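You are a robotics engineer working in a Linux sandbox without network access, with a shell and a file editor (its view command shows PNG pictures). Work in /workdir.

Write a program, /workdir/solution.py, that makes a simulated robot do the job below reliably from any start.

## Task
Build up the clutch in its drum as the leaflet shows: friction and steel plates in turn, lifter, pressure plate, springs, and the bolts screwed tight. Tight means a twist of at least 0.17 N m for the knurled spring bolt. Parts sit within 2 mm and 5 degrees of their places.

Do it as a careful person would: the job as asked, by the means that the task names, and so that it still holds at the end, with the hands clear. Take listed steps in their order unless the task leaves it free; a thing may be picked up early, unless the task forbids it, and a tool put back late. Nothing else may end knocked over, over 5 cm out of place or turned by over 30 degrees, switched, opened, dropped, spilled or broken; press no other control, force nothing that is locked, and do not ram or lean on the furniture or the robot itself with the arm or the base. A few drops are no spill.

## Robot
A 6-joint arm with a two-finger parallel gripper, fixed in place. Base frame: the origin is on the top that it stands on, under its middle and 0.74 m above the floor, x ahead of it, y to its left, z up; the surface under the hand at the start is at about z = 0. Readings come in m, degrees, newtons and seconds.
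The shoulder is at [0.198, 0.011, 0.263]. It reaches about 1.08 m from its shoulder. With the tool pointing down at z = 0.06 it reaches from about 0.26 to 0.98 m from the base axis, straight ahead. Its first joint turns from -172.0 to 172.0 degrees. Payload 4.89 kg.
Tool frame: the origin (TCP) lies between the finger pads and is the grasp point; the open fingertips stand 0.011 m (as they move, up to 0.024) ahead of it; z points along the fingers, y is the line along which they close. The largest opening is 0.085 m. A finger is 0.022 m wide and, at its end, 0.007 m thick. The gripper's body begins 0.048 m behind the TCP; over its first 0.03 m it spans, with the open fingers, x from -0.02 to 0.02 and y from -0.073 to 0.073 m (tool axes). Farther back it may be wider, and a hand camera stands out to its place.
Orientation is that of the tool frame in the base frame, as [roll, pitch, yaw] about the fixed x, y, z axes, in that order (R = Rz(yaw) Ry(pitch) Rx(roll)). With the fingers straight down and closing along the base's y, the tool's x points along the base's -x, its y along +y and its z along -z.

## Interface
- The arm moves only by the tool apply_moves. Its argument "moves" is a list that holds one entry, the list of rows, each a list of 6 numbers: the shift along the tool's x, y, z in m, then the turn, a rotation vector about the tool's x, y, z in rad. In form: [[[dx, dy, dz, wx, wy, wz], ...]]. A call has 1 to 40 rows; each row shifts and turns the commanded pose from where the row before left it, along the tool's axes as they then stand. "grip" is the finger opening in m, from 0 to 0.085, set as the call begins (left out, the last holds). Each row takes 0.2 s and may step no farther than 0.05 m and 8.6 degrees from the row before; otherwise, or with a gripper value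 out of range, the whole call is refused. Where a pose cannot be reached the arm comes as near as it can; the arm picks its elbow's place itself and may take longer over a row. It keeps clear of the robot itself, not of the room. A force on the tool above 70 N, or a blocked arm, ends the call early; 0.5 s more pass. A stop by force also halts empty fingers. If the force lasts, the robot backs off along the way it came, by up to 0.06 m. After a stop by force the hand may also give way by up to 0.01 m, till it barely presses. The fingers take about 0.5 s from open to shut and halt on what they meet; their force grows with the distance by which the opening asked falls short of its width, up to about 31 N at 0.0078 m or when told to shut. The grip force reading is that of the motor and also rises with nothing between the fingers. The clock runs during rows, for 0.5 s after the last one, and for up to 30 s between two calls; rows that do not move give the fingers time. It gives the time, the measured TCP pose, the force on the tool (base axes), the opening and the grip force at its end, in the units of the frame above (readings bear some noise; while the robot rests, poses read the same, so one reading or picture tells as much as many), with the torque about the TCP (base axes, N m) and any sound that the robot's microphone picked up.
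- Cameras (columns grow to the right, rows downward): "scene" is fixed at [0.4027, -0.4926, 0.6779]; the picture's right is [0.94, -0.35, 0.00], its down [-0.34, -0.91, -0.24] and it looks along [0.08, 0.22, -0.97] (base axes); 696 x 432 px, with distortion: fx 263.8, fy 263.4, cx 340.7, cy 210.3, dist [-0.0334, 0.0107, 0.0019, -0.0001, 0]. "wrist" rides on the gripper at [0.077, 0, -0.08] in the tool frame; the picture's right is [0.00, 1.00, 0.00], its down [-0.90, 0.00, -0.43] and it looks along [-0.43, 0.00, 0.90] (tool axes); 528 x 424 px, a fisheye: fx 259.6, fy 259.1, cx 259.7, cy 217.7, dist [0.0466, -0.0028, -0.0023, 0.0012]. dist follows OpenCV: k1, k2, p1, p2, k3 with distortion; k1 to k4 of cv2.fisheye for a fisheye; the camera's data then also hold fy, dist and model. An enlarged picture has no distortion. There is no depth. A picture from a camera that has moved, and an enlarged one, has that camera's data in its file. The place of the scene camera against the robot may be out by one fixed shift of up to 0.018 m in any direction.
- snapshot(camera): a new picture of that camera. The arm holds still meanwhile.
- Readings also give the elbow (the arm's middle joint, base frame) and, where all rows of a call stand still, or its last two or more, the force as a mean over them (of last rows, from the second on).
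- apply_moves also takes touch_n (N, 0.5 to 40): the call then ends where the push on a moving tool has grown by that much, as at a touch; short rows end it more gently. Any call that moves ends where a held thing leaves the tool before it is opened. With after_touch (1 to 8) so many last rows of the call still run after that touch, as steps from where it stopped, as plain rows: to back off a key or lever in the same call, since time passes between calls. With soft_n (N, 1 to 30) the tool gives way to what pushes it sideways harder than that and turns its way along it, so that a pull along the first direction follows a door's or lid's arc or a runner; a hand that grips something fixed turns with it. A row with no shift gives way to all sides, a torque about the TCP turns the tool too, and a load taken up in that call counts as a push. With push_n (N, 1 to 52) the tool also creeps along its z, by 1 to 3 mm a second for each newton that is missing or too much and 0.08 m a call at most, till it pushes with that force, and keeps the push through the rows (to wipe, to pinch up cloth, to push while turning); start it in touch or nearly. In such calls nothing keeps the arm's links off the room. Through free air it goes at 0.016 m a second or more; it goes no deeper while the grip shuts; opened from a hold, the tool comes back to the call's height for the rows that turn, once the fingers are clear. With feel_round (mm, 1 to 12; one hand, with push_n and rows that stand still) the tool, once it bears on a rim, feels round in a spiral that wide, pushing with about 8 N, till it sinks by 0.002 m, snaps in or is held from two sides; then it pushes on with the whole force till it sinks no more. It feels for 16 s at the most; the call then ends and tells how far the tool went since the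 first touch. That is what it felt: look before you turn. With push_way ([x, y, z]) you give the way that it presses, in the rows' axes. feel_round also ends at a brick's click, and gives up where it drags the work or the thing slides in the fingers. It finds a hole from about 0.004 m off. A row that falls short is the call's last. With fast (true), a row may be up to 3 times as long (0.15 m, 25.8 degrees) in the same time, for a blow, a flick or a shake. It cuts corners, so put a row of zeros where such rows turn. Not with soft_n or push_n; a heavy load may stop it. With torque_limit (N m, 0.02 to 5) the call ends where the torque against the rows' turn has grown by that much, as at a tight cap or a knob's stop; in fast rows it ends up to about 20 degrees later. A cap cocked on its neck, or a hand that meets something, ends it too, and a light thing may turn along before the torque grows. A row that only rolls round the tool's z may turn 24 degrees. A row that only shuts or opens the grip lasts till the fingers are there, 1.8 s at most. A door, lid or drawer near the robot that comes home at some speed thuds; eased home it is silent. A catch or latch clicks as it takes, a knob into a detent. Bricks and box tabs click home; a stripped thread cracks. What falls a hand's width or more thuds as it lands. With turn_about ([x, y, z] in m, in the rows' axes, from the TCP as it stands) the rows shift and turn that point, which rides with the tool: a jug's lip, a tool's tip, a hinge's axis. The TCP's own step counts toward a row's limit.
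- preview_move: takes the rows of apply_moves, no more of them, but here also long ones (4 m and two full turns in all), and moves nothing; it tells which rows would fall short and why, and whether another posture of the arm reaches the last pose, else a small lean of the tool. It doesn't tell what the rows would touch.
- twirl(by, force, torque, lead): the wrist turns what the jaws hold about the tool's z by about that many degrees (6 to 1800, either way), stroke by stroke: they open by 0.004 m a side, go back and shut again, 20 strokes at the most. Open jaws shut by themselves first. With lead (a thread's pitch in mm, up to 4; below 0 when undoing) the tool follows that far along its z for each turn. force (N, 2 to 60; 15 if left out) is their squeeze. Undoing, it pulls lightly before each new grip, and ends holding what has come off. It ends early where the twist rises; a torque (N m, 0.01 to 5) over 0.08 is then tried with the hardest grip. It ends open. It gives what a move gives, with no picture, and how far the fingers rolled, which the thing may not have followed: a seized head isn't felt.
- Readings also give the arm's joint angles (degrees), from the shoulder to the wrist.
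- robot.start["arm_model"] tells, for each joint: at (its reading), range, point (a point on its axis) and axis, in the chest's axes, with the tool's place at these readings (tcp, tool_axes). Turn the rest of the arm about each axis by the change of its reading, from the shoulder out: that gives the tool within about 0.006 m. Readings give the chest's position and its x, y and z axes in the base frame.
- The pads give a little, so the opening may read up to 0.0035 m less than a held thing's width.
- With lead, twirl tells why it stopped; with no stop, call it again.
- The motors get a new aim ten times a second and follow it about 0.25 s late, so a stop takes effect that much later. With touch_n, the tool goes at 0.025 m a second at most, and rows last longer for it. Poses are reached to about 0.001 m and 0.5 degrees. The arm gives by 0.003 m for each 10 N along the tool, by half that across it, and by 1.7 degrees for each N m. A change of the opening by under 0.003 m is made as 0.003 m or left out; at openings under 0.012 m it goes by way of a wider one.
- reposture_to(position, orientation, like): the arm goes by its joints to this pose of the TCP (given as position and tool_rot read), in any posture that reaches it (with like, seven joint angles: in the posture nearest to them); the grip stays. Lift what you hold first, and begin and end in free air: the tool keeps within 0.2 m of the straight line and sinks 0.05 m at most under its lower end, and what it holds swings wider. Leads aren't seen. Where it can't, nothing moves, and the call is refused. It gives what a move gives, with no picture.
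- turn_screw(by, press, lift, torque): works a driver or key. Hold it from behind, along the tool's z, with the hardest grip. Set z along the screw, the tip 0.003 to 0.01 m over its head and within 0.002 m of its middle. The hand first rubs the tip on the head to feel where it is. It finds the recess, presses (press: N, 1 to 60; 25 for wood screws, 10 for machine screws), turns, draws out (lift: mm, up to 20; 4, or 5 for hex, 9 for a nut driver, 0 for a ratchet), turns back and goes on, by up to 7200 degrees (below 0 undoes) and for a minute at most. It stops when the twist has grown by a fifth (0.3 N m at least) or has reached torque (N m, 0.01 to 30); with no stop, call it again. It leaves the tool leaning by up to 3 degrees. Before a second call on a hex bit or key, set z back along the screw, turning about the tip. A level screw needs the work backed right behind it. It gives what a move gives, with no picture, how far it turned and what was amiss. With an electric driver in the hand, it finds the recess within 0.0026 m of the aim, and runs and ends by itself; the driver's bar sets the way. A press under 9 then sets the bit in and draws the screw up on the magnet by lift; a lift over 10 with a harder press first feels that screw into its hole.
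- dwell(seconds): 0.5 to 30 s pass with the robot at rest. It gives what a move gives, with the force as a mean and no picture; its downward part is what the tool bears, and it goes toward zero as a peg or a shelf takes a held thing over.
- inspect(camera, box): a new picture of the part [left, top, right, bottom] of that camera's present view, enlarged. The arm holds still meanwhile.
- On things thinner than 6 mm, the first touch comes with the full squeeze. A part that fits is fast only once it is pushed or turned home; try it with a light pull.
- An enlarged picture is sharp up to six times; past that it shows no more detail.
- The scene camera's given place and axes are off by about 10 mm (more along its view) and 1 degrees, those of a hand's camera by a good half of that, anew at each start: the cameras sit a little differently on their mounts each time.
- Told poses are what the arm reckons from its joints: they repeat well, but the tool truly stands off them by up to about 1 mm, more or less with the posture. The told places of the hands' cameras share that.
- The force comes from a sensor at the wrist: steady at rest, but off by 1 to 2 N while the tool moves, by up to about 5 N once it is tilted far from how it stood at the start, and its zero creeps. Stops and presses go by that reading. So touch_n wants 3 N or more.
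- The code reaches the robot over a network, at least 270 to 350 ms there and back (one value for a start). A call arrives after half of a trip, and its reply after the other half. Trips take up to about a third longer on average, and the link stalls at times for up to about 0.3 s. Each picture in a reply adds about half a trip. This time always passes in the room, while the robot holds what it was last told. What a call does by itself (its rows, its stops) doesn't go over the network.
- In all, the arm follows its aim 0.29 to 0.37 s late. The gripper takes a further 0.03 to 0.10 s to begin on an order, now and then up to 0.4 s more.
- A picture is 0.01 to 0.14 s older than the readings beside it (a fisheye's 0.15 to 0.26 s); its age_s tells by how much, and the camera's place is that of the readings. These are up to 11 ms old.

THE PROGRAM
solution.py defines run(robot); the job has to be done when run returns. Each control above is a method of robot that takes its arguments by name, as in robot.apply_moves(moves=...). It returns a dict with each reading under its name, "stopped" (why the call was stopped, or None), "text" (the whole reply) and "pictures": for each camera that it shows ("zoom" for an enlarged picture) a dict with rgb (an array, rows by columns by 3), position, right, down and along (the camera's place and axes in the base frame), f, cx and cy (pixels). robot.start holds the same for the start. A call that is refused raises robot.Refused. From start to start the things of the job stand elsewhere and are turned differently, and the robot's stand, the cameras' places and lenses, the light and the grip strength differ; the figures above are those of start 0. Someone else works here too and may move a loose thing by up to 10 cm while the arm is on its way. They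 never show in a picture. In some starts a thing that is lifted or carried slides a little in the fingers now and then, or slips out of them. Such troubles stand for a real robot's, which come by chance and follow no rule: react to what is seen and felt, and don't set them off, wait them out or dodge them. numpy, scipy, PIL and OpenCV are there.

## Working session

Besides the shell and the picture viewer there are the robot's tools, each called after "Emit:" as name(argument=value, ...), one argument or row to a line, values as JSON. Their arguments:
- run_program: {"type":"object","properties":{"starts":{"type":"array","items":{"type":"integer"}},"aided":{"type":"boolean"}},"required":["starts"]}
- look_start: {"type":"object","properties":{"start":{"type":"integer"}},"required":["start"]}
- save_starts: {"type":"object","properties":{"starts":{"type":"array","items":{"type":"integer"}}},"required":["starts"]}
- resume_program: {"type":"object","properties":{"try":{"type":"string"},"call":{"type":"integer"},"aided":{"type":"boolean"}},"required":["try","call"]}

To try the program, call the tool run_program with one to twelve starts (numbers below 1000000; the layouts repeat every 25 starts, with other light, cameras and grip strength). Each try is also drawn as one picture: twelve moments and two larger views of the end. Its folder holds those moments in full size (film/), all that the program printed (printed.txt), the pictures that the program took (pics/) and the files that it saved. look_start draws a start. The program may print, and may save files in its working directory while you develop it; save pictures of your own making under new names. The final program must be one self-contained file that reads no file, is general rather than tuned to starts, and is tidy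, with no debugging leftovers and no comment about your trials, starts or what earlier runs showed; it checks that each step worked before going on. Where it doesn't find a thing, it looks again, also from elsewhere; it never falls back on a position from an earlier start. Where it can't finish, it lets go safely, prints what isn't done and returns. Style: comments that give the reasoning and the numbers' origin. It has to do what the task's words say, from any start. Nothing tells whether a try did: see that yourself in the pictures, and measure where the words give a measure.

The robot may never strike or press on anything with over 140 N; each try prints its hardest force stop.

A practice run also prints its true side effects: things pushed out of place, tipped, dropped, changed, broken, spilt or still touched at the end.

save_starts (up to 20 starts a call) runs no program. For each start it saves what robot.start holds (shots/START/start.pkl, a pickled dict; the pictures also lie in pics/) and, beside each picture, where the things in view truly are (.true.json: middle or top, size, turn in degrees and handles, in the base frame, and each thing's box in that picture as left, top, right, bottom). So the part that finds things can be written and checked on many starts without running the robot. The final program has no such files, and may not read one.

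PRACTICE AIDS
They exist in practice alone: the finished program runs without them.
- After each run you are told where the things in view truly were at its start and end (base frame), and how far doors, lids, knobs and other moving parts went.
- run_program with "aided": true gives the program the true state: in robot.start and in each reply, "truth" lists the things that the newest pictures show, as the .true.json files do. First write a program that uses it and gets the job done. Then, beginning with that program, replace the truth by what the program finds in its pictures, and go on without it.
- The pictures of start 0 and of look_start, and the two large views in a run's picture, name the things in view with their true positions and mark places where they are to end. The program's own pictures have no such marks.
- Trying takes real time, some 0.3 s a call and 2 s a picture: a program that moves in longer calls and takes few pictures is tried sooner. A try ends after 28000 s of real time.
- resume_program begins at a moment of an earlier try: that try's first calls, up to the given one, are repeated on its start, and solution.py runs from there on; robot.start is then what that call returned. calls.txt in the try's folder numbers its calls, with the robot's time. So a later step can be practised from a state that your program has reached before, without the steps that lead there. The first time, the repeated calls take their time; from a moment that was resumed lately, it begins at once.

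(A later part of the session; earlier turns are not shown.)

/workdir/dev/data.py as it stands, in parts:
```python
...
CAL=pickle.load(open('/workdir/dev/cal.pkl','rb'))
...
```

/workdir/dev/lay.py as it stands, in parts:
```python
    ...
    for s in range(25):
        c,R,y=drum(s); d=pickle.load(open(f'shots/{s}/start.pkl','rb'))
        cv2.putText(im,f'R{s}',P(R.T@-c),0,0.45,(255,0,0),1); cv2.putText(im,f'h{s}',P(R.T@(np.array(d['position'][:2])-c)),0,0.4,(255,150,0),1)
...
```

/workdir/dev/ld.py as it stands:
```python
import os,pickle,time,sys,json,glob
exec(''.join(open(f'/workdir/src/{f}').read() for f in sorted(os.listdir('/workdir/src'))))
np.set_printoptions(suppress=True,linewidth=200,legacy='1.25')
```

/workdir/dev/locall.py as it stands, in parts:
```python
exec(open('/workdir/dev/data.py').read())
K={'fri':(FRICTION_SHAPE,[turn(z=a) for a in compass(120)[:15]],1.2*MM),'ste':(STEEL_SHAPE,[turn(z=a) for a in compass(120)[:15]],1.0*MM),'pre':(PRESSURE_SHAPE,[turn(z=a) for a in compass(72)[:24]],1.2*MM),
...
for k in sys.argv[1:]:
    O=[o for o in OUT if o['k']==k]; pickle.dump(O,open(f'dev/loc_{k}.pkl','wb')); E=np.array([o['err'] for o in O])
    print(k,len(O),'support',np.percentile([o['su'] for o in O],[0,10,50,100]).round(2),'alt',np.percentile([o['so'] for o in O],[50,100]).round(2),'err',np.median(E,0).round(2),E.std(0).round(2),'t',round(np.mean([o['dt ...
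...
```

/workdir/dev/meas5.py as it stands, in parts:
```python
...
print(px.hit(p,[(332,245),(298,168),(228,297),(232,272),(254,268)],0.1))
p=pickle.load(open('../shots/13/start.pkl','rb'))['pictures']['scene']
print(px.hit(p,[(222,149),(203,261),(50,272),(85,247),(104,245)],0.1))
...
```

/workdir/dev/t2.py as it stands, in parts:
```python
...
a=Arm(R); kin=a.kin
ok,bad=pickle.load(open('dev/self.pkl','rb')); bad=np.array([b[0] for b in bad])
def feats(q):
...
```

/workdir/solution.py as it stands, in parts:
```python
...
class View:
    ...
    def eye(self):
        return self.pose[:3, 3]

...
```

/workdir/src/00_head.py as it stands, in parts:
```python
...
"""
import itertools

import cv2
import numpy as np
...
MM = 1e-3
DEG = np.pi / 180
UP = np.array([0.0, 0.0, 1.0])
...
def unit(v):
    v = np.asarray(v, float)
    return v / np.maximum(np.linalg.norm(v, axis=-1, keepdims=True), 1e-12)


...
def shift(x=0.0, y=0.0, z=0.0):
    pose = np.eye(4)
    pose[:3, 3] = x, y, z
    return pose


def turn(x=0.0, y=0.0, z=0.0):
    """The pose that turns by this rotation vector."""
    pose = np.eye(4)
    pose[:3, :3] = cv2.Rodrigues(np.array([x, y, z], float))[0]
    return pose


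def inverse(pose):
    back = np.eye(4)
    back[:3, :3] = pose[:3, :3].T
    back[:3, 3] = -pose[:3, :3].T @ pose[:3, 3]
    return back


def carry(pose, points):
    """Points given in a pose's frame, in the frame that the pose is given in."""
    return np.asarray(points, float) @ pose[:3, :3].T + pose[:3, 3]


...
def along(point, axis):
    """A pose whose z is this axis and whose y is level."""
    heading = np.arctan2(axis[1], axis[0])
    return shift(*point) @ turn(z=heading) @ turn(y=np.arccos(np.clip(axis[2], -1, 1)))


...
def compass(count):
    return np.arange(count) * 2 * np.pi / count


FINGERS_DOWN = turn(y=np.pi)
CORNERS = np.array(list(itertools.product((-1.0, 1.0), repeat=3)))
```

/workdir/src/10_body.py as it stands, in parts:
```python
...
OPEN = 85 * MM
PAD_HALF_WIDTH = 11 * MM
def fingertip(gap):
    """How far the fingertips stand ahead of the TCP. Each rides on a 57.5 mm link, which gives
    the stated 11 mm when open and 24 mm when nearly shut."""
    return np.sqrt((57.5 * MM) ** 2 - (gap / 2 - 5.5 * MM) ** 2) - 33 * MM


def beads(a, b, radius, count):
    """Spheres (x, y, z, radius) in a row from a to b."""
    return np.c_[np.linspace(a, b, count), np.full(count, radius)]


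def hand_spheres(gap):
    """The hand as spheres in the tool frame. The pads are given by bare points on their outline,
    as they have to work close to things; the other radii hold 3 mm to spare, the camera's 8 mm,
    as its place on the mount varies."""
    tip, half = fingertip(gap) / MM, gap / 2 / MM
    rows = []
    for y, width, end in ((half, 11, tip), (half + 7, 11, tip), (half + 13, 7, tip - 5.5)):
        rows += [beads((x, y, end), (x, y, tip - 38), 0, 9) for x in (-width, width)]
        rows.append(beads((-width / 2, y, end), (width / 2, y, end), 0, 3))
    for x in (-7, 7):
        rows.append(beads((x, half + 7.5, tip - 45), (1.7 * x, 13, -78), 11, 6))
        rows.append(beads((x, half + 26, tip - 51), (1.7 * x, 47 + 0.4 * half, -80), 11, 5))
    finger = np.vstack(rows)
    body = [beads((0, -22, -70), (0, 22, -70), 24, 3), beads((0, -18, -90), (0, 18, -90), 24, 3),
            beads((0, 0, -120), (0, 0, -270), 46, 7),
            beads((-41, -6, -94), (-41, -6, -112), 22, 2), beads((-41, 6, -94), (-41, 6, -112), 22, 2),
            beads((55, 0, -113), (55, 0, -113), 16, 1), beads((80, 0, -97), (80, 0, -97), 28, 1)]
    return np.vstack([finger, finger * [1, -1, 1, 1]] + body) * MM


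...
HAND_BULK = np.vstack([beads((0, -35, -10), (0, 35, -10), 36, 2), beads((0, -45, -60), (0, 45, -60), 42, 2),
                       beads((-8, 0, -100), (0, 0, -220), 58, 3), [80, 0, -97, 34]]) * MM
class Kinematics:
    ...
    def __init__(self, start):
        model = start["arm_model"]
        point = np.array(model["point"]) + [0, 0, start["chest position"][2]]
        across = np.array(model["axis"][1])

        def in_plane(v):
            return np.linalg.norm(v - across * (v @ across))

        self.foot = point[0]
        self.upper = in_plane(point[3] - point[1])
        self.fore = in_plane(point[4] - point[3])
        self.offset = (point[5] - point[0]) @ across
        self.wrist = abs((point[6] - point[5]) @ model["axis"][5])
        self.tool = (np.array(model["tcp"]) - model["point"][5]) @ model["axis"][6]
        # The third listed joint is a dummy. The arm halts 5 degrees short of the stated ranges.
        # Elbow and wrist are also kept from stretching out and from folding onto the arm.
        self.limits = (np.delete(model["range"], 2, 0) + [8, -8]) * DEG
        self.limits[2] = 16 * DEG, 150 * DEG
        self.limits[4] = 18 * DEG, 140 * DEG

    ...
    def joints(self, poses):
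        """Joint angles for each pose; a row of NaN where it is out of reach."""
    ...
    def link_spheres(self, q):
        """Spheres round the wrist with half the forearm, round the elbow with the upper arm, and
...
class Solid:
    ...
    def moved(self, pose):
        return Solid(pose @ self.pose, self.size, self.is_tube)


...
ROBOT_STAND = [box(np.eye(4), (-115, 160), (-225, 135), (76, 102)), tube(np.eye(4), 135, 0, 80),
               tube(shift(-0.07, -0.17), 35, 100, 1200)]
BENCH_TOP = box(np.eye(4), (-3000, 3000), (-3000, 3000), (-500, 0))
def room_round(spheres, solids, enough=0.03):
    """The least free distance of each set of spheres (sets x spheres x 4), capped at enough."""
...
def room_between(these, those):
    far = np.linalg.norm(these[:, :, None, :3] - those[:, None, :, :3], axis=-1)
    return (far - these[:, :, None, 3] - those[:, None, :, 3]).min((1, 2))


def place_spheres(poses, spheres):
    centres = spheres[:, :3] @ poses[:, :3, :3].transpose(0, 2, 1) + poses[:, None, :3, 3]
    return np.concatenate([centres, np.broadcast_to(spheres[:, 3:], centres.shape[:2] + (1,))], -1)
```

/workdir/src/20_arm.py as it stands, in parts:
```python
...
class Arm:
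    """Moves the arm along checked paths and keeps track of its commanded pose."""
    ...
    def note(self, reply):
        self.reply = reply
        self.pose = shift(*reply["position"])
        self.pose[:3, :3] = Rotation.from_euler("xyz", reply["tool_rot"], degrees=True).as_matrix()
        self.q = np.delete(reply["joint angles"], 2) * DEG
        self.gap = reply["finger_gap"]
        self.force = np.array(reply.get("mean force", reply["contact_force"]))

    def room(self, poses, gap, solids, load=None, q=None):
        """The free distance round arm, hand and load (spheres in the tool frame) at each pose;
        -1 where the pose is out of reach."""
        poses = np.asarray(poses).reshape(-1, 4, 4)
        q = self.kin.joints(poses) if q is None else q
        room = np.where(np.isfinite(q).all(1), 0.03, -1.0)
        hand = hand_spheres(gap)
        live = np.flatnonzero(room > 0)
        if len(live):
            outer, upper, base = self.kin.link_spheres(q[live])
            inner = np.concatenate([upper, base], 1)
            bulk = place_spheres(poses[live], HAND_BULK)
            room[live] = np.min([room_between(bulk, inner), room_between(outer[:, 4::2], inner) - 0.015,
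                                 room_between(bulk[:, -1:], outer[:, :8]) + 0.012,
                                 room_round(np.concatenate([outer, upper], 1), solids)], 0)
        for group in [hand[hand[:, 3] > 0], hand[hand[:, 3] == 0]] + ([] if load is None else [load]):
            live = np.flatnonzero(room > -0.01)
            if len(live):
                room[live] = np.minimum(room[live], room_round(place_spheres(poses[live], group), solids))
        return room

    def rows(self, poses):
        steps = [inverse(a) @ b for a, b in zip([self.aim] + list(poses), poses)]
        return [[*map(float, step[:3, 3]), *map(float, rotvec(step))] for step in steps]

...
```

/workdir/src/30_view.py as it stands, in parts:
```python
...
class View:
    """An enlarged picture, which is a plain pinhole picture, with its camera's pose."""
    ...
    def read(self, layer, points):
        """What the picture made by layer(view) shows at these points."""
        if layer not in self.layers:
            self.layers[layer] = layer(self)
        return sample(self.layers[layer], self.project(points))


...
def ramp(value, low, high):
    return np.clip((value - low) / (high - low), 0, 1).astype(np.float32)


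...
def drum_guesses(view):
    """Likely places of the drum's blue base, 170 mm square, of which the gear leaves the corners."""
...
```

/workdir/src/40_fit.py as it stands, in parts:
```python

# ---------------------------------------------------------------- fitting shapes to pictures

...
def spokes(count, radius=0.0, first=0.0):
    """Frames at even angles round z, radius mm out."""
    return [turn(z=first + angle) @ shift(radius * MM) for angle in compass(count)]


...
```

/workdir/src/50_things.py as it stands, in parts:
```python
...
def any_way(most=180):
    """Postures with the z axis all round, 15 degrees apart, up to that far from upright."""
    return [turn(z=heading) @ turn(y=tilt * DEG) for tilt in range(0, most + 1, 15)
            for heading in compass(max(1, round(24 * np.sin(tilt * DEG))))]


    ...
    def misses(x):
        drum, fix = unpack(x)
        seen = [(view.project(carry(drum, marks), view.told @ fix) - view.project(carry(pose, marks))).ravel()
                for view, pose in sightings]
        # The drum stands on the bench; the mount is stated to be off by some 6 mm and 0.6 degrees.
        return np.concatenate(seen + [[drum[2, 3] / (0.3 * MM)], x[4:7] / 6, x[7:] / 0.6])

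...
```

View /workdir/pics/m.png

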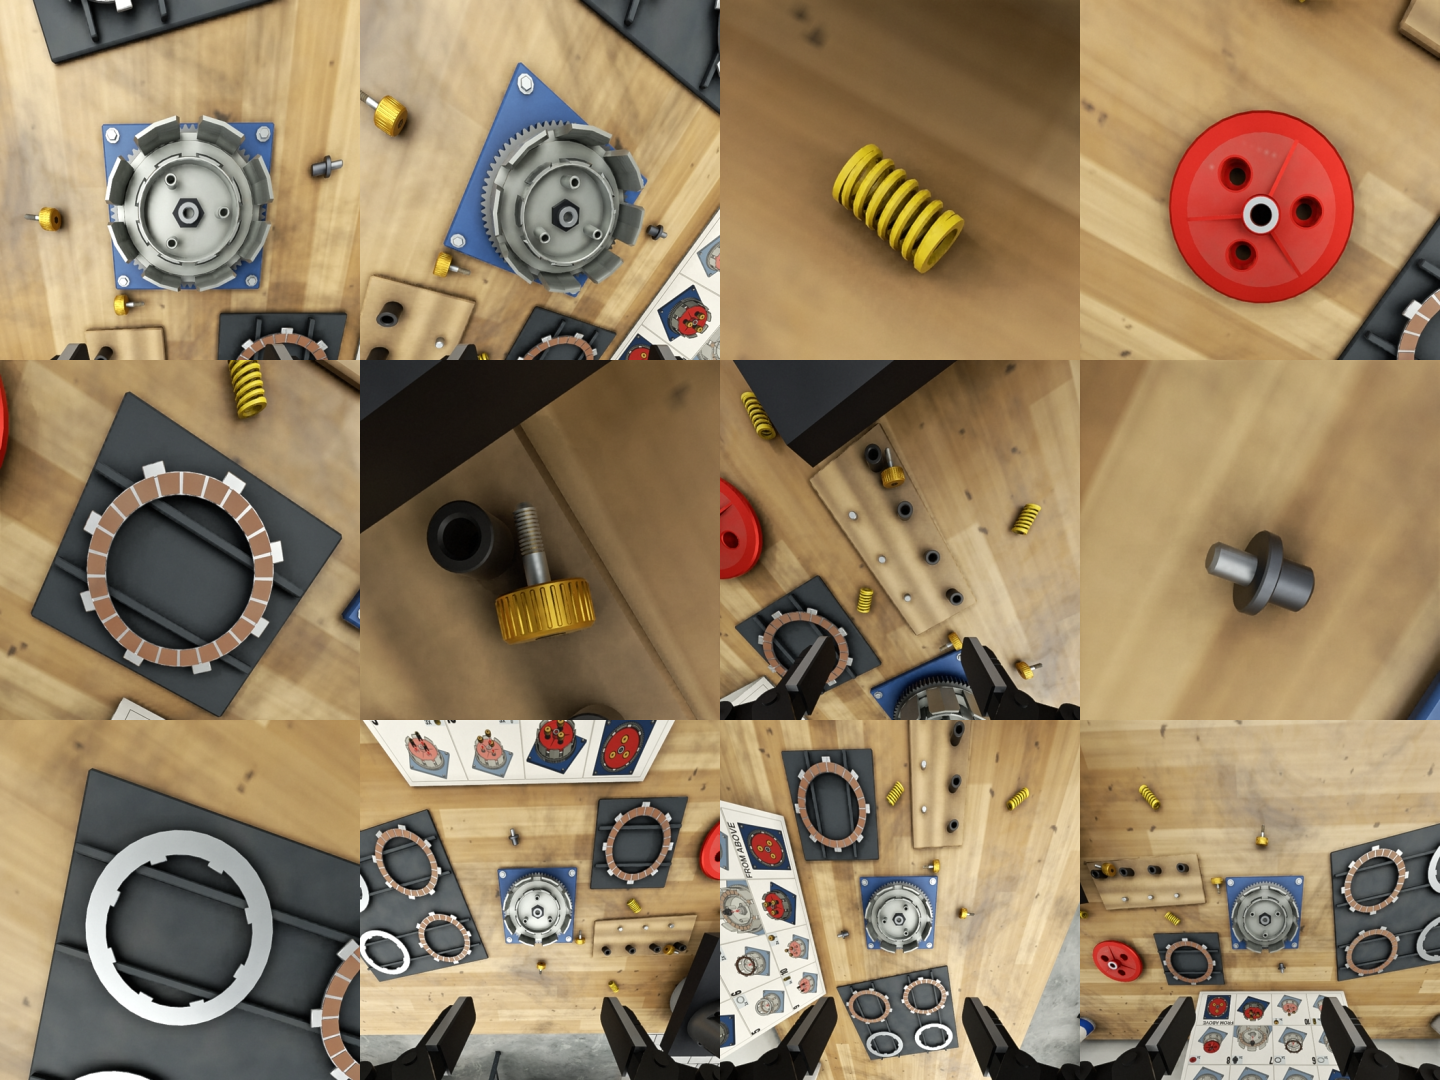

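```bash
cd /workdir && cat > src/60_plan.py <<'E'


# ------------------------------------------------------------------------------ grips and plans

# pose: the tool in the part's frame. width: the gap at which the fingers meet the part. entry, squeeze
# and release: the gaps asked for on the way in, in turn to take hold, and to let go. berth: the least
# room that the hand needs.
Grip = namedtuple("Grip", "pose width entry squeeze release cost berth")
Reach = namedtuple("Reach", "cost tool way")
Move = namedtuple("Move", "cost grip pick place")
RUN_IN = 45 * MM


def pinch(pose, width, depth, cost, play=10, berth=0.8):
    """Fingers closing on something that wide, their tips depth past the pose's origin (mm)."""
    return Grip(pose @ shift(z=depth * MM - fingertip(width * MM)), width * MM, (width + play) * MM, (0,),
                (width + 9) * MM, cost, berth * MM)


def barrel_grips(shape, radius, low, high, cost=0.0):
    """Grips on a round section (mm) of a part, at every angle to its axis. A pad touches it along
    a line; the longer that is, even if the pad is 1.5 mm off, the less the part can swivel."""
    line = np.linspace(low, high, 25)[:, None] * UP * MM
    grips = []
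    for pitch, aside, depth in itertools.product(compass(36), range(-9, 10, 3), (2, 4.5, 7, 10)):
        pose = shift(z=(low + high) / 2 * MM) @ turn(y=pitch) @ shift(aside * MM)
        x, _, z = carry(inverse(pose), line).T / MM
        length = (high - low) * np.mean((abs(x) < 9.5) & (z < depth - 1.5))
        x, y, z = carry(inverse(pose), shape.edges[:, :3]).T / MM
        meets_wider_section = ((abs(y) > radius + 0.1) & (abs(x) < 12) & (z < depth + 1)).any()
        if length > 3 and not meets_wider_section:
            grips.append(pinch(pose, 2 * radius, depth, cost + 8 / length + 0.01 * abs(aside) + 0.2 / depth))
    return grips


def end_grips(low, high):
    """End to end: of use only to fetch a part out of a corner."""
    return [pinch(shift(z=(low + high) / 2 * MM) @ turn(x=side), high - low, 5, 2.5) for side in (-90 * DEG, 90 * DEG)]


def ring_grips(width, yaws, underside):
    """The basket leaves no room outside a plate, so the fingers spread inside its bore. They open
    in steps, so as not to flick it. A plate that cannot be taken that way where it lies is
    pinched by its 13 mm wall, between two tabs or teeth, and laid somewhere better first."""
    spread = [Grip(turn(z=yaw) @ FINGERS_DOWN @ shift(z=2.6 * MM - fingertip(width * MM)), width * MM,
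                   (width - 17) * MM, (70 * MM, 76 * MM, OPEN), (width - 7) * MM, 0.0, 0.0) for yaw in yaws]
    walls = [turn(z=22.5 * DEG) @ shift(y=55.3 * MM) @ turn(y=lean * DEG) @ FINGERS_DOWN @ turn(z=side)
             for lean in range(-32, 33, 8) for side in compass(2)]
    # With the hand leaning, one corner of the pad reaches lower than the middle of its tip.
    return spread + [pinch(wall, 13.3, (corner - 11 * abs(wall[2, 0])) / -wall[2, 2], 1 + 6 / corner, 15, berth)
                     for wall in walls for corner, berth in ((7, 0.8), (4.5, 0.8), (underside, -1))
                     if corner > 11 * abs(wall[2, 0])]


class Kind:
    """A kind of part. postures: those to look for; same: the turns that leave it looking the same;
    rests: how it can lie on a flat top; drop: how far above its seat it is let go; mouth: how far
    above its seat it meets the rim of what it goes into, if it misses."""

    def __init__(self, name, count, shape, postures, same, grips, rests=()):
        self.name, self.count, self.shape, self.postures = name, count, shape, postures
        self.same, self.grips, self.rests = np.array(same), grips, rests
        self.size = np.linalg.norm(shape.edges[:, :3], axis=1).max()
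        self.small = self.size < 0.04
        self.spheres = np.pad(shape.edges[::len(shape.edges) // 60, :3], ((0, 0), (0, 1)))


def lying(height, tilt):
    return [shift(z=height * MM) @ turn(z=heading) @ turn(y=tilt * DEG) for heading in compass(8 if tilt else 1)]


FRICTION = Kind("friction plate", 3, FRICTION_SHAPE, spokes(120)[:15], spokes(8),
                ring_grips(81.5, compass(48)[:6], 1.75))
# The flat backs of the pads on two teeth square a steel plate up.
STEEL = Kind("steel plate", 2, STEEL_SHAPE, spokes(120)[:15], spokes(8), ring_grips(77, [0], 1))
PRESSURE = Kind("pressure plate", 1, PRESSURE_SHAPE, spokes(72)[:24], spokes(3),
                [pinch(spoke @ shift(z=12 * MM) @ turn(y=lean * DEG) @ FINGERS_DOWN, 24.6, 3 - abs(lean) / 8,
                       abs(lean) / 10, 12) for spoke in spokes(24)[:8] for lean in (-24, -12, 0, 12, 24)],
                lying(17, 0))
LIFTER = Kind("lifter", 1, LIFTER_SHAPE, any_way(), spokes(24),
              barrel_grips(LIFTER_SHAPE, 5.9, 2.5, 13.3) + barrel_grips(LIFTER_SHAPE, 10.4, -1.8, 1.8)
              + barrel_grips(LIFTER_SHAPE, 4, -11.5, -3.5, 1) + end_grips(-12.7, 14.4),
              lying(12.7, 0) + lying(10.4, 111))
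SPRING = Kind("spring", 3, SPRING_SHAPE, any_way(90), spokes(24) + [spoke @ turn(x=np.pi) for spoke in spokes(24)],
              barrel_grips(SPRING_SHAPE, 8.25, -1, 15) + barrel_grips(SPRING_SHAPE, 8.25, -9, 9) + end_grips(-15, 15),
              lying(8.25, 90))
BOLT = Kind("bolt", 3, BOLT_SHAPE, any_way(), spokes(24),
            barrel_grips(BOLT_SHAPE, 12, -5.4, 4.8) + barrel_grips(BOLT_SHAPE, 2.85, -25, -9, 1.5) + end_grips(-27, 6),
            lying(12, 90))
KINDS = [FRICTION, STEEL, PRESSURE, SPRING, BOLT, LIFTER]


class Site:
    """A place where a part is taken up or set down, and how well the hand gets at it there with
    each grip. cost (grips x the part's like poses) is a first, hopeful rating till refine is called."""

    def __init__(self, arm, kind, pose, grips, solids, taking):
        self.arm, self.kind, self.grips, self.solids = arm, kind, grips, solids
        self.gaps = np.array([grip.entry if taking else grip.release for grip in grips])
        self.berths = np.array([grip.berth for grip in grips])
        self.tools = pose @ kind.same @ np.array([grip.pose for grip in grips])[:, None]
        lean = np.arccos(-self.tools[..., 2, 2].clip(-1, 1))
        # Best is an upright hand whose fingers close level, with no joint near its limit.
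        self.cost = np.where(lean < 68 * DEG, 0.3 * (lean / (50 * DEG)) ** 4 + 2 * abs(self.tools[..., 2, 1]), np.inf)
        live = np.isfinite(self.cost)
        q = arm.kin.joints(self.tools[live])
        spare = abs(q[..., None] - arm.kin.limits).min((1, 2))
        self.cost[live] += np.nan_to_num(ramp(spare, 15 * DEG, 0), nan=np.inf)
        widths = np.array([grip.width for grip in grips])
        for width in set(widths):
            live = np.nonzero(np.isfinite(self.cost) & (widths == width)[:, None])
            tips = [(x * PAD_HALF_WIDTH, y * (width / 2 + 3.5 * MM * (1 + z)), fingertip(width), 0) for x, y, z in CORNERS]
            room = room_round(place_spheres(self.tools[live], np.array(tips)), solids, MM)
            self.cost[live] += np.where(room < self.berths[live[0]], np.inf, 0)

    def refine(self, indices):
        """Rates these grips with the whole arm. The fingertips must come close to what the part
        lies on, so the room to spare at their sides is judged 4 mm higher."""
        for gap in set(self.gaps[indices]):
            chosen = np.isin(np.arange(len(self.grips)), indices) & (self.gaps == gap)
            live = np.nonzero(np.isfinite(self.cost) & chosen[:, None])
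            room, higher = (self.arm.room(shift(z=up) @ self.tools[live], gap, self.solids, enough=5 * MM)
                            for up in (0, 4 * MM))
            self.cost[live] += np.where(np.minimum(room, higher) < self.berths[live[0]], np.inf,
                                        ramp(higher, 5 * MM, 0) ** 2 * 1.5 + ramp(room, 1.5 * MM, 0))

    def reach(self, index):
        """The best tool pose for a refined grip that has a straight way in and out; None if none has."""
        grip = self.grips[index]
        load = place_spheres(inverse(grip.pose)[None], self.kind.spheres)[0]
        for which in np.argsort(self.cost[index])[:np.isfinite(self.cost[index]).sum()][:4]:
            tool = self.tools[index, which]
            for way in (UP, unit(UP - tool[:3, 2]), -tool[:3, 2]):
                poses = np.array([shift(*way * out) @ tool for out in np.linspace(0, RUN_IN, 10)])
                rooms = (self.arm.room(poses, self.gaps[index], self.solids),
                         room_round(place_spheres(poses, load), self.solids) + 0.5 * MM * np.arange(10).clip(0, 1))
                if all((room >= min(room[0], 3 * MM) - 0.5 * MM).all() for room in rooms):
                    return Reach(self.cost[index, which], tool, way)
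        return None


def plan_move(pick, place):
    """The cheapest Move between two sites, or None. Grips are tried in the order of their first rating."""
    own = np.array([grip.cost for grip in pick.grips])

    def totals():
        return own + pick.cost.min(1) + place.cost.min(1)

    hoped, best = totals(), Move(np.inf, None, None, None)
    order = np.argsort(hoped)[:np.isfinite(hoped).sum()]
    for first in range(0, len(order), 40):
        batch = order[first:first + 40]
        if hoped[batch[0]] > best.cost - 0.2:
            break
        pick.refine(batch)
        place.refine(batch[totals()[batch] < best.cost])
        for index in sorted(batch, key=totals().__getitem__):
            if totals()[index] < best.cost:
                ends = pick.reach(index), place.reach(index)
                if all(ends) and own[index] + ends[0].cost + ends[1].cost < best.cost:
                    best = Move(own[index] + ends[0].cost + ends[1].cost, pick.grips[index], *ends)
    return best if best.grip else None
E
python - <<'E'
import re
p='/workdir/src/00_head.py'; s=open(p).read()
s=s.replace("import itertools\n","import itertools\nfrom collections import namedtuple\n"); open(p,'w').write(s)
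p='/workdir/src/10_body.py'; s=open(p).read()
s=s.replace("""    for x in (-7, 7):
        rows.append(beads((x, half + 7.5""","""    rows.append(beads((-11, half + 3.5, tip), (11, half + 3.5, tip), 0, 5))
    for x in (-7, 7):
        rows.append(beads((x, half + 7.5"""); open(p,'w').write(s)
p='/workdir/src/20_arm.py'; s=open(p).read()
s=s.replace("def room(self, poses, gap, solids, load=None, q=None):","def room(self, poses, gap, solids, load=None, q=None, enough=0.03):")
s=s.replace("np.isfinite(q).all(1), 0.03, -1.0)","np.isfinite(q).all(1), enough, -1.0)")
s=s.replace("room_round(np.concatenate([outer, upper], 1), solids)]","room_round(np.concatenate([outer, upper], 1), solids, enough)]")
s=s.replace("room_round(place_spheres(poses[live], group), solids))","room_round(place_spheres(poses[live], group), solids, enough))")
open(p,'w').write(s)
E
cat > dev/plant.py <<'E'
exec(open('/workdir/dev/data.py').read())
FX={**pickle.load(open('dev/fx0.pkl','rb')),**pickle.load(open('dev/fx1.pkl','rb'))}
KK=dict(fri=FRICTION,ste=STEEL,pre=PRESSURE,lif=LIFTER,spr=SPRING,bol=BOLT)
O=[o for k in KK for o in pickle.load(open(f'dev/loc_{k}.pkl','rb'))]
class R: pass
for s in map(int,sys.argv[1:]):
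    R.start=pickle.load(open(f'shots/{s}/start.pkl','rb')); arm=Arm(R); D=CAL[s][0]; F=FX[s]
    fixed=ROBOT_STAND+[BENCH_TOP]+DRUM.at(D)+LEAFLET.at(F[0])+[b.moved(F[0]) for b in BACKGROUND]+[x for f,p in zip(LOW_FIXTURES,F[1:]) for x in f.at(p)]
    P=[o for o in O if o['s']==s]; out=[]
    for o in P:
        k=KK[o['k']]; pose=along(o['P'][:3,3],o['P'][:3,2]) if k.small else o['P']
        ks=list(KK); oth=[x for p in P if p is not o and (ks.index(p['k'])>=3 or not k.small) for x in KK[p['k']].shape.at(p['P'])]
        fitted=[]
        if o['k'] in('spr','bol'): fitted=PRESSURE_SHAPE.at(D@shift(z=.061))+[x for i in (0,1) for x in SPRING_SHAPE.at(D@POSTS[i]@shift(z=.0615))]
        if o['k']=='bol': fitted+=[x for i in (0,1) for x in BOLT_SHAPE.at(D@POSTS[i]@shift(z=.0885))]+SPRING_SHAPE.at(D@POSTS[2]@shift(z=.0615))
        goal=D@(POSTS[2] if o['k'] in('spr','bol') else np.eye(4))@shift(z=dict(fri=65.7,ste=64,pre=62,lif=57,spr=70,bol=88.5)[o['k']]*MM)
        t=time.time(); W=fixed+oth+fitted
        m=plan_move(Site(arm,k,pose,k.grips,W,True),Site(arm,k,goal,k.grips,W,False))
        ln=lambda T:int(round(np.arccos(-T[2,2].clip(-1,1))/DEG))
        out.append(f"{o['k']}({round(o['tilt'])}) "+(f"{m.cost:.1f}={m.grip.cost:.1f}+{m.pick.cost:.1f}+{m.place.cost:.1f} w{m.grip.width/MM:.0f} {ln(m.pick.tool)}/{ln(m.place.tool)}{'v' if m.place.tool[2,0]<-0.1 else ''}" if m else 'NONE')+f" {time.time()-t:.0f}s")
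    print(s,' | '.join(out))
E
export OMP_NUM_THREADS=1; time python -c "
exec(open('/workdir/dev/ld.py').read()); print([len(k.grips) for k in KINDS]); print(pickle.load(open('dev/fx0.pkl','rb')).keys())"; python dev/plant.py 0 5 23
```

```text
[44, 35, 40, 1962, 1281, 834]
dict_keys([0, 5, 10, 13, 16, 22, 4])
0 fri(0) 0.2=0.0+0.2+0.0 w82 0/0 0s | fri(0) 0.2=0.0+0.2+0.0 w82 0/0 1s | fri(0) 0.1=0.0+0.1+0.0 w82 0/0 0s | ste(0) NONE 0s | ste(0) 0.2=0.0+0.2+0.0 w77 0/0 0s | pre(0) 1.2=1.2+0.0+0.0 w25 12/12 0s | lif(110) NONE 0s | spr(88) NONE 0s | spr(88) 2.1=1.5+0.4+0.2 w16 52/40v 1s | spr(90) 1.7=1.1+0.4+0.2 w16 50/40v 1s | bol(90) 1.7=1.0+0.6+0.0 w24 60/30v 1s | bol(91) NONE 0s | bol(89) 1.8=1.0+0.1+0.7 w24 29/60v 0s
5 fri(0) 0.5=0.0+0.5+0.0 w82 0/0 0s | fri(0) 0.0=0.0+0.0+0.0 w82 0/0 1s | fri(0) 0.2=0.0+0.2+0.0 w82 0/0 0s | ste(0) NONE 0s | ste(0) NONE 0s | pre(0) 0.9=0.0+0.9+0.0 w25 0/0 0s | lif(109) NONE 0s | spr(90) 1.9=1.1+0.0+0.7 w16 30/60v 1s | spr(89) 1.4=1.0+0.3+0.1 w16 49/40v 1s | spr(91) 1.4=1.0+0.3+0.1 w16 49/40v 1s | bol(89) 1.5=0.8+0.0+0.6 w24 29/60 0s | bol(94) 1.4=0.8+0.4+0.1 w24 54/40v 1s | bol(93) NONE 0s
23 fri(1) 0.2=0.0+0.2+0.0 w82 1/0 0s | fri(0) 0.1=0.0+0.1+0.0 w82 0/0 1s | fri(3) 0.0=0.0+0.0+0.0 w82 3/0 1s | ste(0) NONE 0s | ste(0) NONE 0s | pre(0) 1.2=1.2+0.0+0.0 w25 12/12 0s | lif(109) NONE 0s | spr(91) 1.7=0.7+0.4+0.6 w16 29/60v 1s | spr(92) 1.4=1.0+0.3+0.1 w16 48/40v 1s | spr(90) 1.8=1.1+0.0+0.6 w16 30/60v 1s | bol(90) 1.5=0.8+0.6+0.0 w24 60/30v 1s | bol(90) NONE 0s | bol(91) NONE 0s
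real	0m0.903s
user	0m0.721s
sys	0m0.072s
```

```bash
cd /workdir && python - <<'E'
p='dev/plant.py'; s=open(p).read()
s=s.replace("""        out.append(f"{o['k']}""","""        if m is None:
            S=[Site(arm,k,pose,k.grips,W,True),Site(arm,k,goal,k.grips,W,False)]; txt=[]
            for x in S:
                x.refine(np.arange(len(k.grips))); ok=[i for i in np.flatnonzero(np.isfinite(x.cost.min(1)))]; d={}
                for i in ok: d.setdefault(int(round(k.grips[i].width/MM)),set()).add(ln(k.grips[i].pose))
                txt.append({w:(min(v),max(v)) for w,v in d.items()})
            print('   ',s,o['k'],round(o['tilt']),(pose[:3,3]/MM).round(),'rho',round(np.hypot(pose[0,3]-.06,pose[1,3]),2),txt)
        if os.environ.get('V'): out.append(f"{o['k']}""")
open(p,'w').write(s)
E
export OMP_NUM_THREADS=1; (python dev/plant.py 0 5 23 3 4 8 10 > /tmp/a.txt &  python dev/plant.py 12 13 15 16 18 22 > /tmp/b.txt; wait); cat /tmp/a.txt /tmp/b.txt | grep rho
```

```text
    0 ste 0 [ 935. -319.   14.] rho 0.93 [{13: (0, 32)}, {77: (0, 0)}]
    0 lif 110 [ 544. -401.   10.] rho 0.63 [{12: (100, 110), 21: (90, 130), 8: (80, 130)}, {12: (0, 60), 21: (0, 60)}]
    0 spr 88 [  55. -248.    8.] rho 0.25 [{}, {16: (0, 180)}]
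    0 bol 91 [ 396. -181.   11.] rho 0.38 [{24: (100, 120), 6: (60, 110), 33: (90, 90)}, {24: (0, 60)}]
    5 ste 0 [338. 875.  14.] rho 0.92 [{13: (0, 32)}, {77: (0, 0)}]
    5 ste 0 [174. 911.  14.] rho 0.92 [{77: (0, 0), 13: (0, 32)}, {77: (0, 0)}]
    5 lif 109 [417. 396.  10.] rho 0.53 [{21: (110, 110), 8: (80, 170)}, {12: (0, 60), 21: (0, 60)}]
    5 bol 93 [105. 136.  11.] rho 0.14 [{6: (150, 160)}, {24: (0, 60)}]
    23 ste 0 [ 921. -408.   15.] rho 0.95 [{13: (0, 32)}, {77: (0, 0)}]
    23 ste 0 [ 955. -243.   15.] rho 0.93 [{13: (0, 32)}, {77: (0, 0)}]
    23 lif 109 [ 351. -514.   10.] rho 0.59 [{21: (110, 160), 8: (100, 120)}, {12: (0, 60), 21: (0, 60)}]
    23 bol 90 [ 499. -242.   22.] rho 0.5 [{24: (90, 150), 6: (70, 150)}, {24: (0, 60)}]
    23 bol 91 [286. -41.  11.] rho 0.23 [{24: (110, 150), 6: (90, 150), 33: (90, 90)}, {24: (0, 60)}]
    3 bol 90 [107. 183.  11.] rho 0.19 [{24: (130, 150), 6: (130, 140)}, {24: (0, 60)}]
    4 fri 0 [348. -36.  15.] rho 0.29 [{13: (0, 24)}, {82: (0, 0)}]
    4 ste 0 [230.  85.  15.] rho 0.19 [{13: (32, 32)}, {77: (0, 0)}]
    4 spr 92 [ 662. -318.   16.] rho 0.68 [{16: (50, 130)}, {16: (0, 180)}]
    8 lif 110 [326. 174.  10.] rho 0.32 [{21: (60, 110), 8: (80, 100)}, {12: (0, 60), 21: (0, 60)}]
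    8 spr 90 [376. 292.  18.] rho 0.43 [{}, {16: (0, 180)}]
    8 bol 92 [230. 287.  21.] rho 0.33 [{24: (90, 110)}, {24: (0, 60)}]
    8 bol 91 [199. 378.  11.] rho 0.4 [{24: (70, 140), 6: (70, 140)}, {24: (0, 60)}]
    10 fri 0 [ 430. -650.   15.] rho 0.75 [{82: (0, 0), 13: (0, 32)}, {82: (0, 0)}]
    10 fri 0 [ 255. -229.   15.] rho 0.3 [{13: (0, 24)}, {82: (0, 0)}]
    10 ste 0 [238. -60.  15.] rho 0.19 [{13: (32, 32)}, {77: (0, 0)}]
    12 ste 0 [261.   2.  14.] rho 0.2 [{13: (32, 32)}, {77: (0, 0)}]
    12 ste 0 [370. 130.  14.] rho 0.34 [{13: (0, 32)}, {77: (0, 0)}]
    12 pre 0 [ 963. -485.   17.] rho 1.03 [{}, {25: (0, 24)}]
    13 fri 0 [ 417. -178.   15.] rho 0.4 [{82: (0, 0), 13: (0, 32)}, {}]
    13 fri 0 [381. 304.  15.] rho 0.44 [{82: (0, 0), 13: (0, 32)}, {}]
    13 fri 0 [213. 293.  15.] rho 0.33 [{13: (0, 24)}, {}]
    13 ste 0 [369. 474.  15.] rho 0.57 [{77: (0, 0), 13: (0, 32)}, {}]
    13 ste 0 [202. 462.  14.] rho 0.48 [{77: (0, 0), 13: (0, 32)}, {}]
    13 spr 90 [170.  45.   8.] rho 0.12 [{}, {16: (20, 150)}]
    13 bol 90 [233. -18.  22.] rho 0.17 [{6: (80, 100)}, {24: (20, 60)}]
    15 fri 0 [366. -32.  15.] rho 0.31 [{13: (0, 32)}, {82: (0, 0)}]
    15 ste 0 [262. 103.  14.] rho 0.23 [{13: (24, 32)}, {77: (0, 0)}]
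    15 spr 90 [ 627. -226.    8.] rho 0.61 [{16: (80, 90), 30: (90, 90)}, {16: (0, 180)}]
    15 bol 179 [ 707. -251.    6.] rho 0.69 [{24: (120, 180), 6: (120, 180)}, {24: (0, 60)}]
    15 bol 89 [ 655. -107.   22.] rho 0.61 [{24: (90, 130), 6: (70, 120)}, {24: (0, 60)}]
    16 ste 0 [ 994. -331.   15.] rho 0.99 [{13: (16, 32)}, {77: (0, 0)}]
    16 ste 0 [ 997. -163.   15.] rho 0.95 [{13: (0, 32)}, {77: (0, 0)}]
    16 bol 90 [ 194. -180.   12.] rho 0.22 [{6: (70, 90), 33: (90, 90)}, {24: (0, 60)}]
    18 lif 110 [279. 334.   9.] rho 0.4 [{12: (110, 110), 21: (90, 120), 8: (80, 120)}, {12: (0, 60), 21: (0, 60)}]
    18 bol 90 [473. 104.  11.] rho 0.43 [{24: (70, 140), 6: (70, 110), 33: (90, 90)}, {24: (0, 60)}]
    22 fri 0 [ 227. -231.   15.] rho 0.29 [{13: (8, 24)}, {82: (0, 0)}]
    22 ste 0 [217. -62.  14.] rho 0.17 [{}, {77: (0, 0)}]
    22 ste 0 [385. -52.  14.] rho 0.33 [{13: (0, 32)}, {77: (0, 0)}]
    22 bol 90 [ 422. -465.   11.] rho 0.59 [{24: (70, 150), 6: (60, 150), 33: (90, 90)}, {24: (0, 60)}]
```

```bash
cd /workdir && export OMP_NUM_THREADS=1; python - <<'E'
exec(open('/workdir/dev/data.py').read())
class R: pass
R.start=pickle.load(open(f'shots/13/start.pkl','rb')); arm=Arm(R); kin=arm.kin
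print(CAL[13][0][:3,3], kin.foot,kin.upper,kin.fore,kin.offset,kin.wrist,kin.tool,np.array(R.start['arm_model']['range']).tolist())
print({s:(CAL[s][0][:2,3].round(2).tolist(),round(np.hypot(CAL[s][0][0,3]-.06,CAL[s][0][1,3]),2)) for s in CAL})
kin.limits[2,1]=175*DEG
for z in (0.025,0.075):
  for x in (0.26,0.3,0.34,0.38,0.42,0.46):
    T=np.array([shift(x,0,z)@turn(z=a)@FINGERS_DOWN for a in compass(8)]); q=kin.joints(T); ok=np.isfinite(q).all(1); T,q=T[ok],q[ok]
    if not len(q): print(x,'none'); continue
    outer,upper,base=kin.link_spheres(q); inner=np.concatenate([upper,base],1); bulk=place_spheres(T,HAND_BULK)
    print(z,x,(q[0]/DEG).round(),(room_between(bulk,inner).max()/MM).round(),((room_between(outer[:,4::2],inner)-0.015)/MM).round()[0],(room_round(np.concatenate([outer,upper],1),ROBOT_STAND)/MM).round()[0],(arm.room(T,0.064,ROBOT_STAND)/MM).round())
o=pickle.load(open('runs/026_start8/o.pkl','rb')); print(len(o)); 
import collections,re
print(collections.Counter(re.sub(r'[-\d.]+','#',t)[:230] for _,t in o).most_common(6))
S=pickle.load(open('dev/self.pkl','rb')); print(type(S),len(S),[np.shape(a) for a in S][:4])
E
```

```text
[ 0.30960269  0.05066224 -0.00017312] [0.06   0.     0.2631] 0.425072962527207 0.39206674080704457 0.13406107 0.09994411000000002 0.24208591999999998 [[-170.0, 170.0], [-95.0, 112.0], [0.0, 0.0], [2.0, 164.0], [-66.0, 273.0], [-170.0, 170.0], [-175.0, 175.0]]
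{0: ([0.5, -0.26], 0.51), 3: ([0.31, 0.45], 0.51), 5: ([0.26, 0.5], 0.54), 8: ([0.31, 0.35], 0.43), 10: ([0.31, -0.45], 0.52), 12: ([0.61, -0.17], 0.57), 13: ([0.31, 0.05], 0.25), 15: ([0.57, -0.13], 0.53), 16: ([0.6, -0.26], 0.6), 18: ([0.31, 0.45], 0.52), 22: ([0.31, -0.45], 0.51), 23: ([0.55, -0.31], 0.58), 4: ([0.57, -0.13], 0.53)}
0.025 0.26 [-42.  40. 175. 215.  90. -42.] 9.0 -114.0 30.0 [-114. -114. -114. -114. -114. -114. -114.]
0.025 0.3 [-34.  24. 167. 190.  90. -34.] 68.0 -72.0 30.0 [-72. -72. -72. -72. -72. -72. -72.]
0.025 0.34 [-29.  21. 160. 181.  90. -29.] 115.0 -26.0 30.0 [-26. -26. -26. -26. -26. -26. -26. -26.]
0.025 0.38 [-25.  22. 153. 175.  90. -25.] 159.0 18.0 30.0 [18. 18. 18. 18. 18. 18. 18. 18.]
0.025 0.42 [-22.  23. 147. 170.  90. -22.] 196.0 57.0 30.0 [30. 30. 30. 30. 30. 30. 30. 30.]
0.025 0.46 [-20.  25. 141. 166.  90. -20.] 231.0 92.0 30.0 [30. 30. 30. 30. 30. 30. 30. 30.]
0.075 0.26 [-42. -17. 171. 154.  90. -42.] 21.0 -96.0 30.0 [-96. -96. -96. -96. -96. -96. -96.]
0.075 0.3 [-34.  -4. 165. 161.  90. -34.] 70.0 -57.0 30.0 [-57. -57. -57. -57. -57. -57. -57.]
0.075 0.34 [-29.   2. 159. 161.  90. -29.] 116.0 -16.0 30.0 [-16. -16. -16. -16. -16. -16. -16. -16.]
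0.075 0.38 [-25.   7. 152. 160.  90. -25.] 160.0 24.0 30.0 [24. 24. 24. 24. 24. 24. 24. 24.]
0.075 0.42 [-22.  12. 146. 158.  90. -22.] 202.0 60.0 30.0 [30. 30. 30. 30. 30. 30. 30. 30.]
0.075 0.46 [-20.  15. 140. 155.  90. -20.] 238.0 94.0 30.0 [30. 30. 30. 30. 30. 30. 30. 30.]
780
[('every row is in reach', 592), ("would fall short: row #, #, #, #, #, #, # (row #: the arm would meet the robot's body; short by # m and # degrees; no clear posture reaches the last pose from here; it does with the tool turned by [#, #, #] degrees about the base ", 10), ("would fall short: row #, #, #, #, # (row #: the arm would meet the robot's body; short by # m and # degrees; no clear posture reaches the last pose from here; it does with the tool turned by [#, #, #] degrees about the base axes)", 9), ("would fall short: row #, #, #, #, #, #, #, #, #, #, #, #, #, #, # (row #: the arm would meet the robot's body; short by # m and # degrees; no clear posture reaches the last pose from here; it does with the tool turned by [#, #, #]", 9), ("would fall short: row #, #, # (row #: the arm would meet the robot's body; short by # m and # degrees; no clear posture reaches the last pose from here; it does with the tool turned by [#, #, #] degrees about the base axes)", 8), ("would fall short: row #, #, #, #, #, #, #, #, # (row #: the arm would meet the robot's body; short by # m and # degrees; no clear posture reaches the last pose from here)", 7)]Traceback (most recent call last):
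    result = a.shape
             ^^^^^^^
AttributeError: 'list' object has no attribute 'shape'

During handling of the above exception, another exception occurred:

Traceback (most recent call last):
  File "<stdin>", line 16, in <module>
ValueError: setting an array element with a sequence. The requested array has an inhomogeneous shape after 2 dimensions. The detected shape was (188, 2) + inhomogeneous part.
```

```bash
cd /workdir && export OMP_NUM_THREADS=1; python - <<'E'
exec(open('/workdir/dev/data.py').read())
for s in range(25):
    st=pickle.load(open(f'shots/{s}/start.pkl','rb')); p=st['pictures']['scene']
    sc,D=next(drum_guesses(View(p)))
    T={}
    for f in glob.glob(f'shots/{s}/pics/*.true.json'):
        for t in json.load(open(f))['things']: T[(t['name'],tuple(t['centre']))]=t
    rho=lambda c:np.hypot(c[0]-.06,c[1])
    print(s,round(sc,2),D[:2,3].round(2),round(rho(D[:2,3]),2),np.delete(st['joint angles'],2).round(),[(t['name'].replace('clutch ','').replace('knurled spring ','')[:3],round(rho(t['centre']),2)) for t in T.values() if not 0.33<rho(t['centre'])<0.9 and any(k in t['name'] for k in('plate','spring','lifter'))])
E
```

```text
0 0.47 [ 0.49 -0.25] 0.5 [-85.  18.  92. 111.  90. -85.] [('ste', 0.93), ('spr', 0.25), ('spr', 0.23), ('bol', 0.19)]
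1 0.39 [ 0.55 -0.29] 0.57 [-37.   7. 102. 109.  90. -37.] [('ste', 0.97), ('bol', 0.28)]
2 0.36 [ 0.55 -0.32] 0.59 [-10.  -3. 105. 102.  90. -10.] [('ste', 0.91), ('lif', 0.21), ('bol', 0.3)]
3 0.49 [0.3  0.46] 0.51 [ 23.  10.  90. 100.  90.  23.] [('bol', 0.2)]
4 0.51 [ 0.56 -0.12] 0.52 [-34.   7.  98. 105.  90. -34.] [('fri', 0.29), ('ste', 0.19), ('pre', 0.95), ('bol', 0.93)]
5 0.46 [0.26 0.51] 0.55 [ 50.  12. 101. 112.  90.  50.] [('ste', 0.92), ('ste', 0.92), ('spr', 0.32), ('bol', 0.15)]
6 0.38 [ 0.55 -0.08] 0.5 [-46.  -5. 115. 109.  90. -46.] [('fri', 0.28), ('ste', 0.2)]
7 0.46 [ 0.6  -0.18] 0.57 [-56. -16. 119. 102.  90. -56.] [('ste', 0.18), ('ste', 0.31), ('pre', 1.01)]
8 0.42 [0.32 0.34] 0.43 [ 78.   0. 116. 117.  90.  78.] [('lif', 0.32), ('pre', 0.3), ('spr', 0.26)]
9 0.42 [0.6  0.24] 0.59 [ 26.   0. 110. 110.  90.  26.] [('ste', 0.94), ('ste', 0.99), ('lif', 0.32), ('pre', 0.33), ('spr', 0.32), ('spr', 0.25)]
10 0.69 [ 0.31 -0.44] 0.5 [-50.   5.  98. 102.  90. -50.] [('fri', 0.3), ('ste', 0.19), ('pre', 0.99)]
11 0.41 [ 0.59 -0.14] 0.55 [-22.  10. 102. 113.  90. -22.] [('ste', 0.24), ('lif', 0.32), ('pre', 0.97)]
12 0.53 [ 0.59 -0.18] 0.56 [-88.  -7. 110. 104.  90. -88.] [('ste', 0.2), ('pre', 1.03), ('spr', 0.95)]
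13 0.21 [0.3  0.05] 0.25 [ 13.   4. 109. 114.  90.  13.] [('lif', 0.33), ('spr', 0.12), ('spr', 0.16), ('bol', 0.29), ('bol', 0.17)]
14 0.42 [ 0.56 -0.13] 0.52 [-84. -10. 112. 102.  90. -84.] [('fri', 0.3), ('ste', 0.23), ('pre', 1.01), ('bol', 0.91)]
15 0.51 [ 0.57 -0.16] 0.54 [-16.   8. 108. 116.  90. -16.] [('fri', 0.31), ('ste', 0.23), ('lif', 0.91), ('pre', 0.96)]
16 0.34 [ 0.58 -0.26] 0.58 [-63.   8.  97. 105.  90. -63.] [('ste', 0.95), ('ste', 0.99), ('bol', 0.28), ('bol', 0.22), ('bol', 0.28)]
17 0.49 [0.62 0.18] 0.59 [-16.   5.  99. 104.  90. -16.] [('ste', 0.96), ('bol', 0.25), ('bol', 0.28)]
18 0.75 [0.3  0.45] 0.51 [ 70.  18.  96. 114.  90.  70.] [('ste', 0.9), ('bol', 0.31), ('bol', 0.18)]
19 0.51 [0.47 0.3 ] 0.51 [ 16.   3. 103. 106.  90.  16.] [('fri', 0.29), ('ste', 0.25), ('pre', 0.92)]
20 0.56 [0.26 0.49] 0.53 [ 32.   0. 108. 108.  90.  32.] [('ste', 0.92), ('ste', 0.93), ('spr', 0.31), ('spr', 0.25)]
21 0.42 [0.46 0.34] 0.52 [ 65.  -4. 108. 104.  90.  65.] [('fri', 0.3), ('ste', 0.24), ('spr', 0.33)]
22 0.61 [ 0.29 -0.47] 0.52 [-94.  12.  92. 104.  90. -94.] [('fri', 0.29), ('ste', 0.17), ('ste', 0.33), ('pre', 1.0), ('spr', 0.92)]
23 0.24 [ 0.52 -0.3 ] 0.55 [-57. -12. 116. 104.  90. -57.] [('ste', 0.93), ('ste', 0.95), ('bol', 0.19), ('bol', 0.24)]
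24 0.65 [0.28 0.52] 0.56 [ 15.   6.  98. 104.  90.  15.] [('ste', 0.92), ('pre', 0.3), ('spr', 0.21), ('bol', 0.26)]
```

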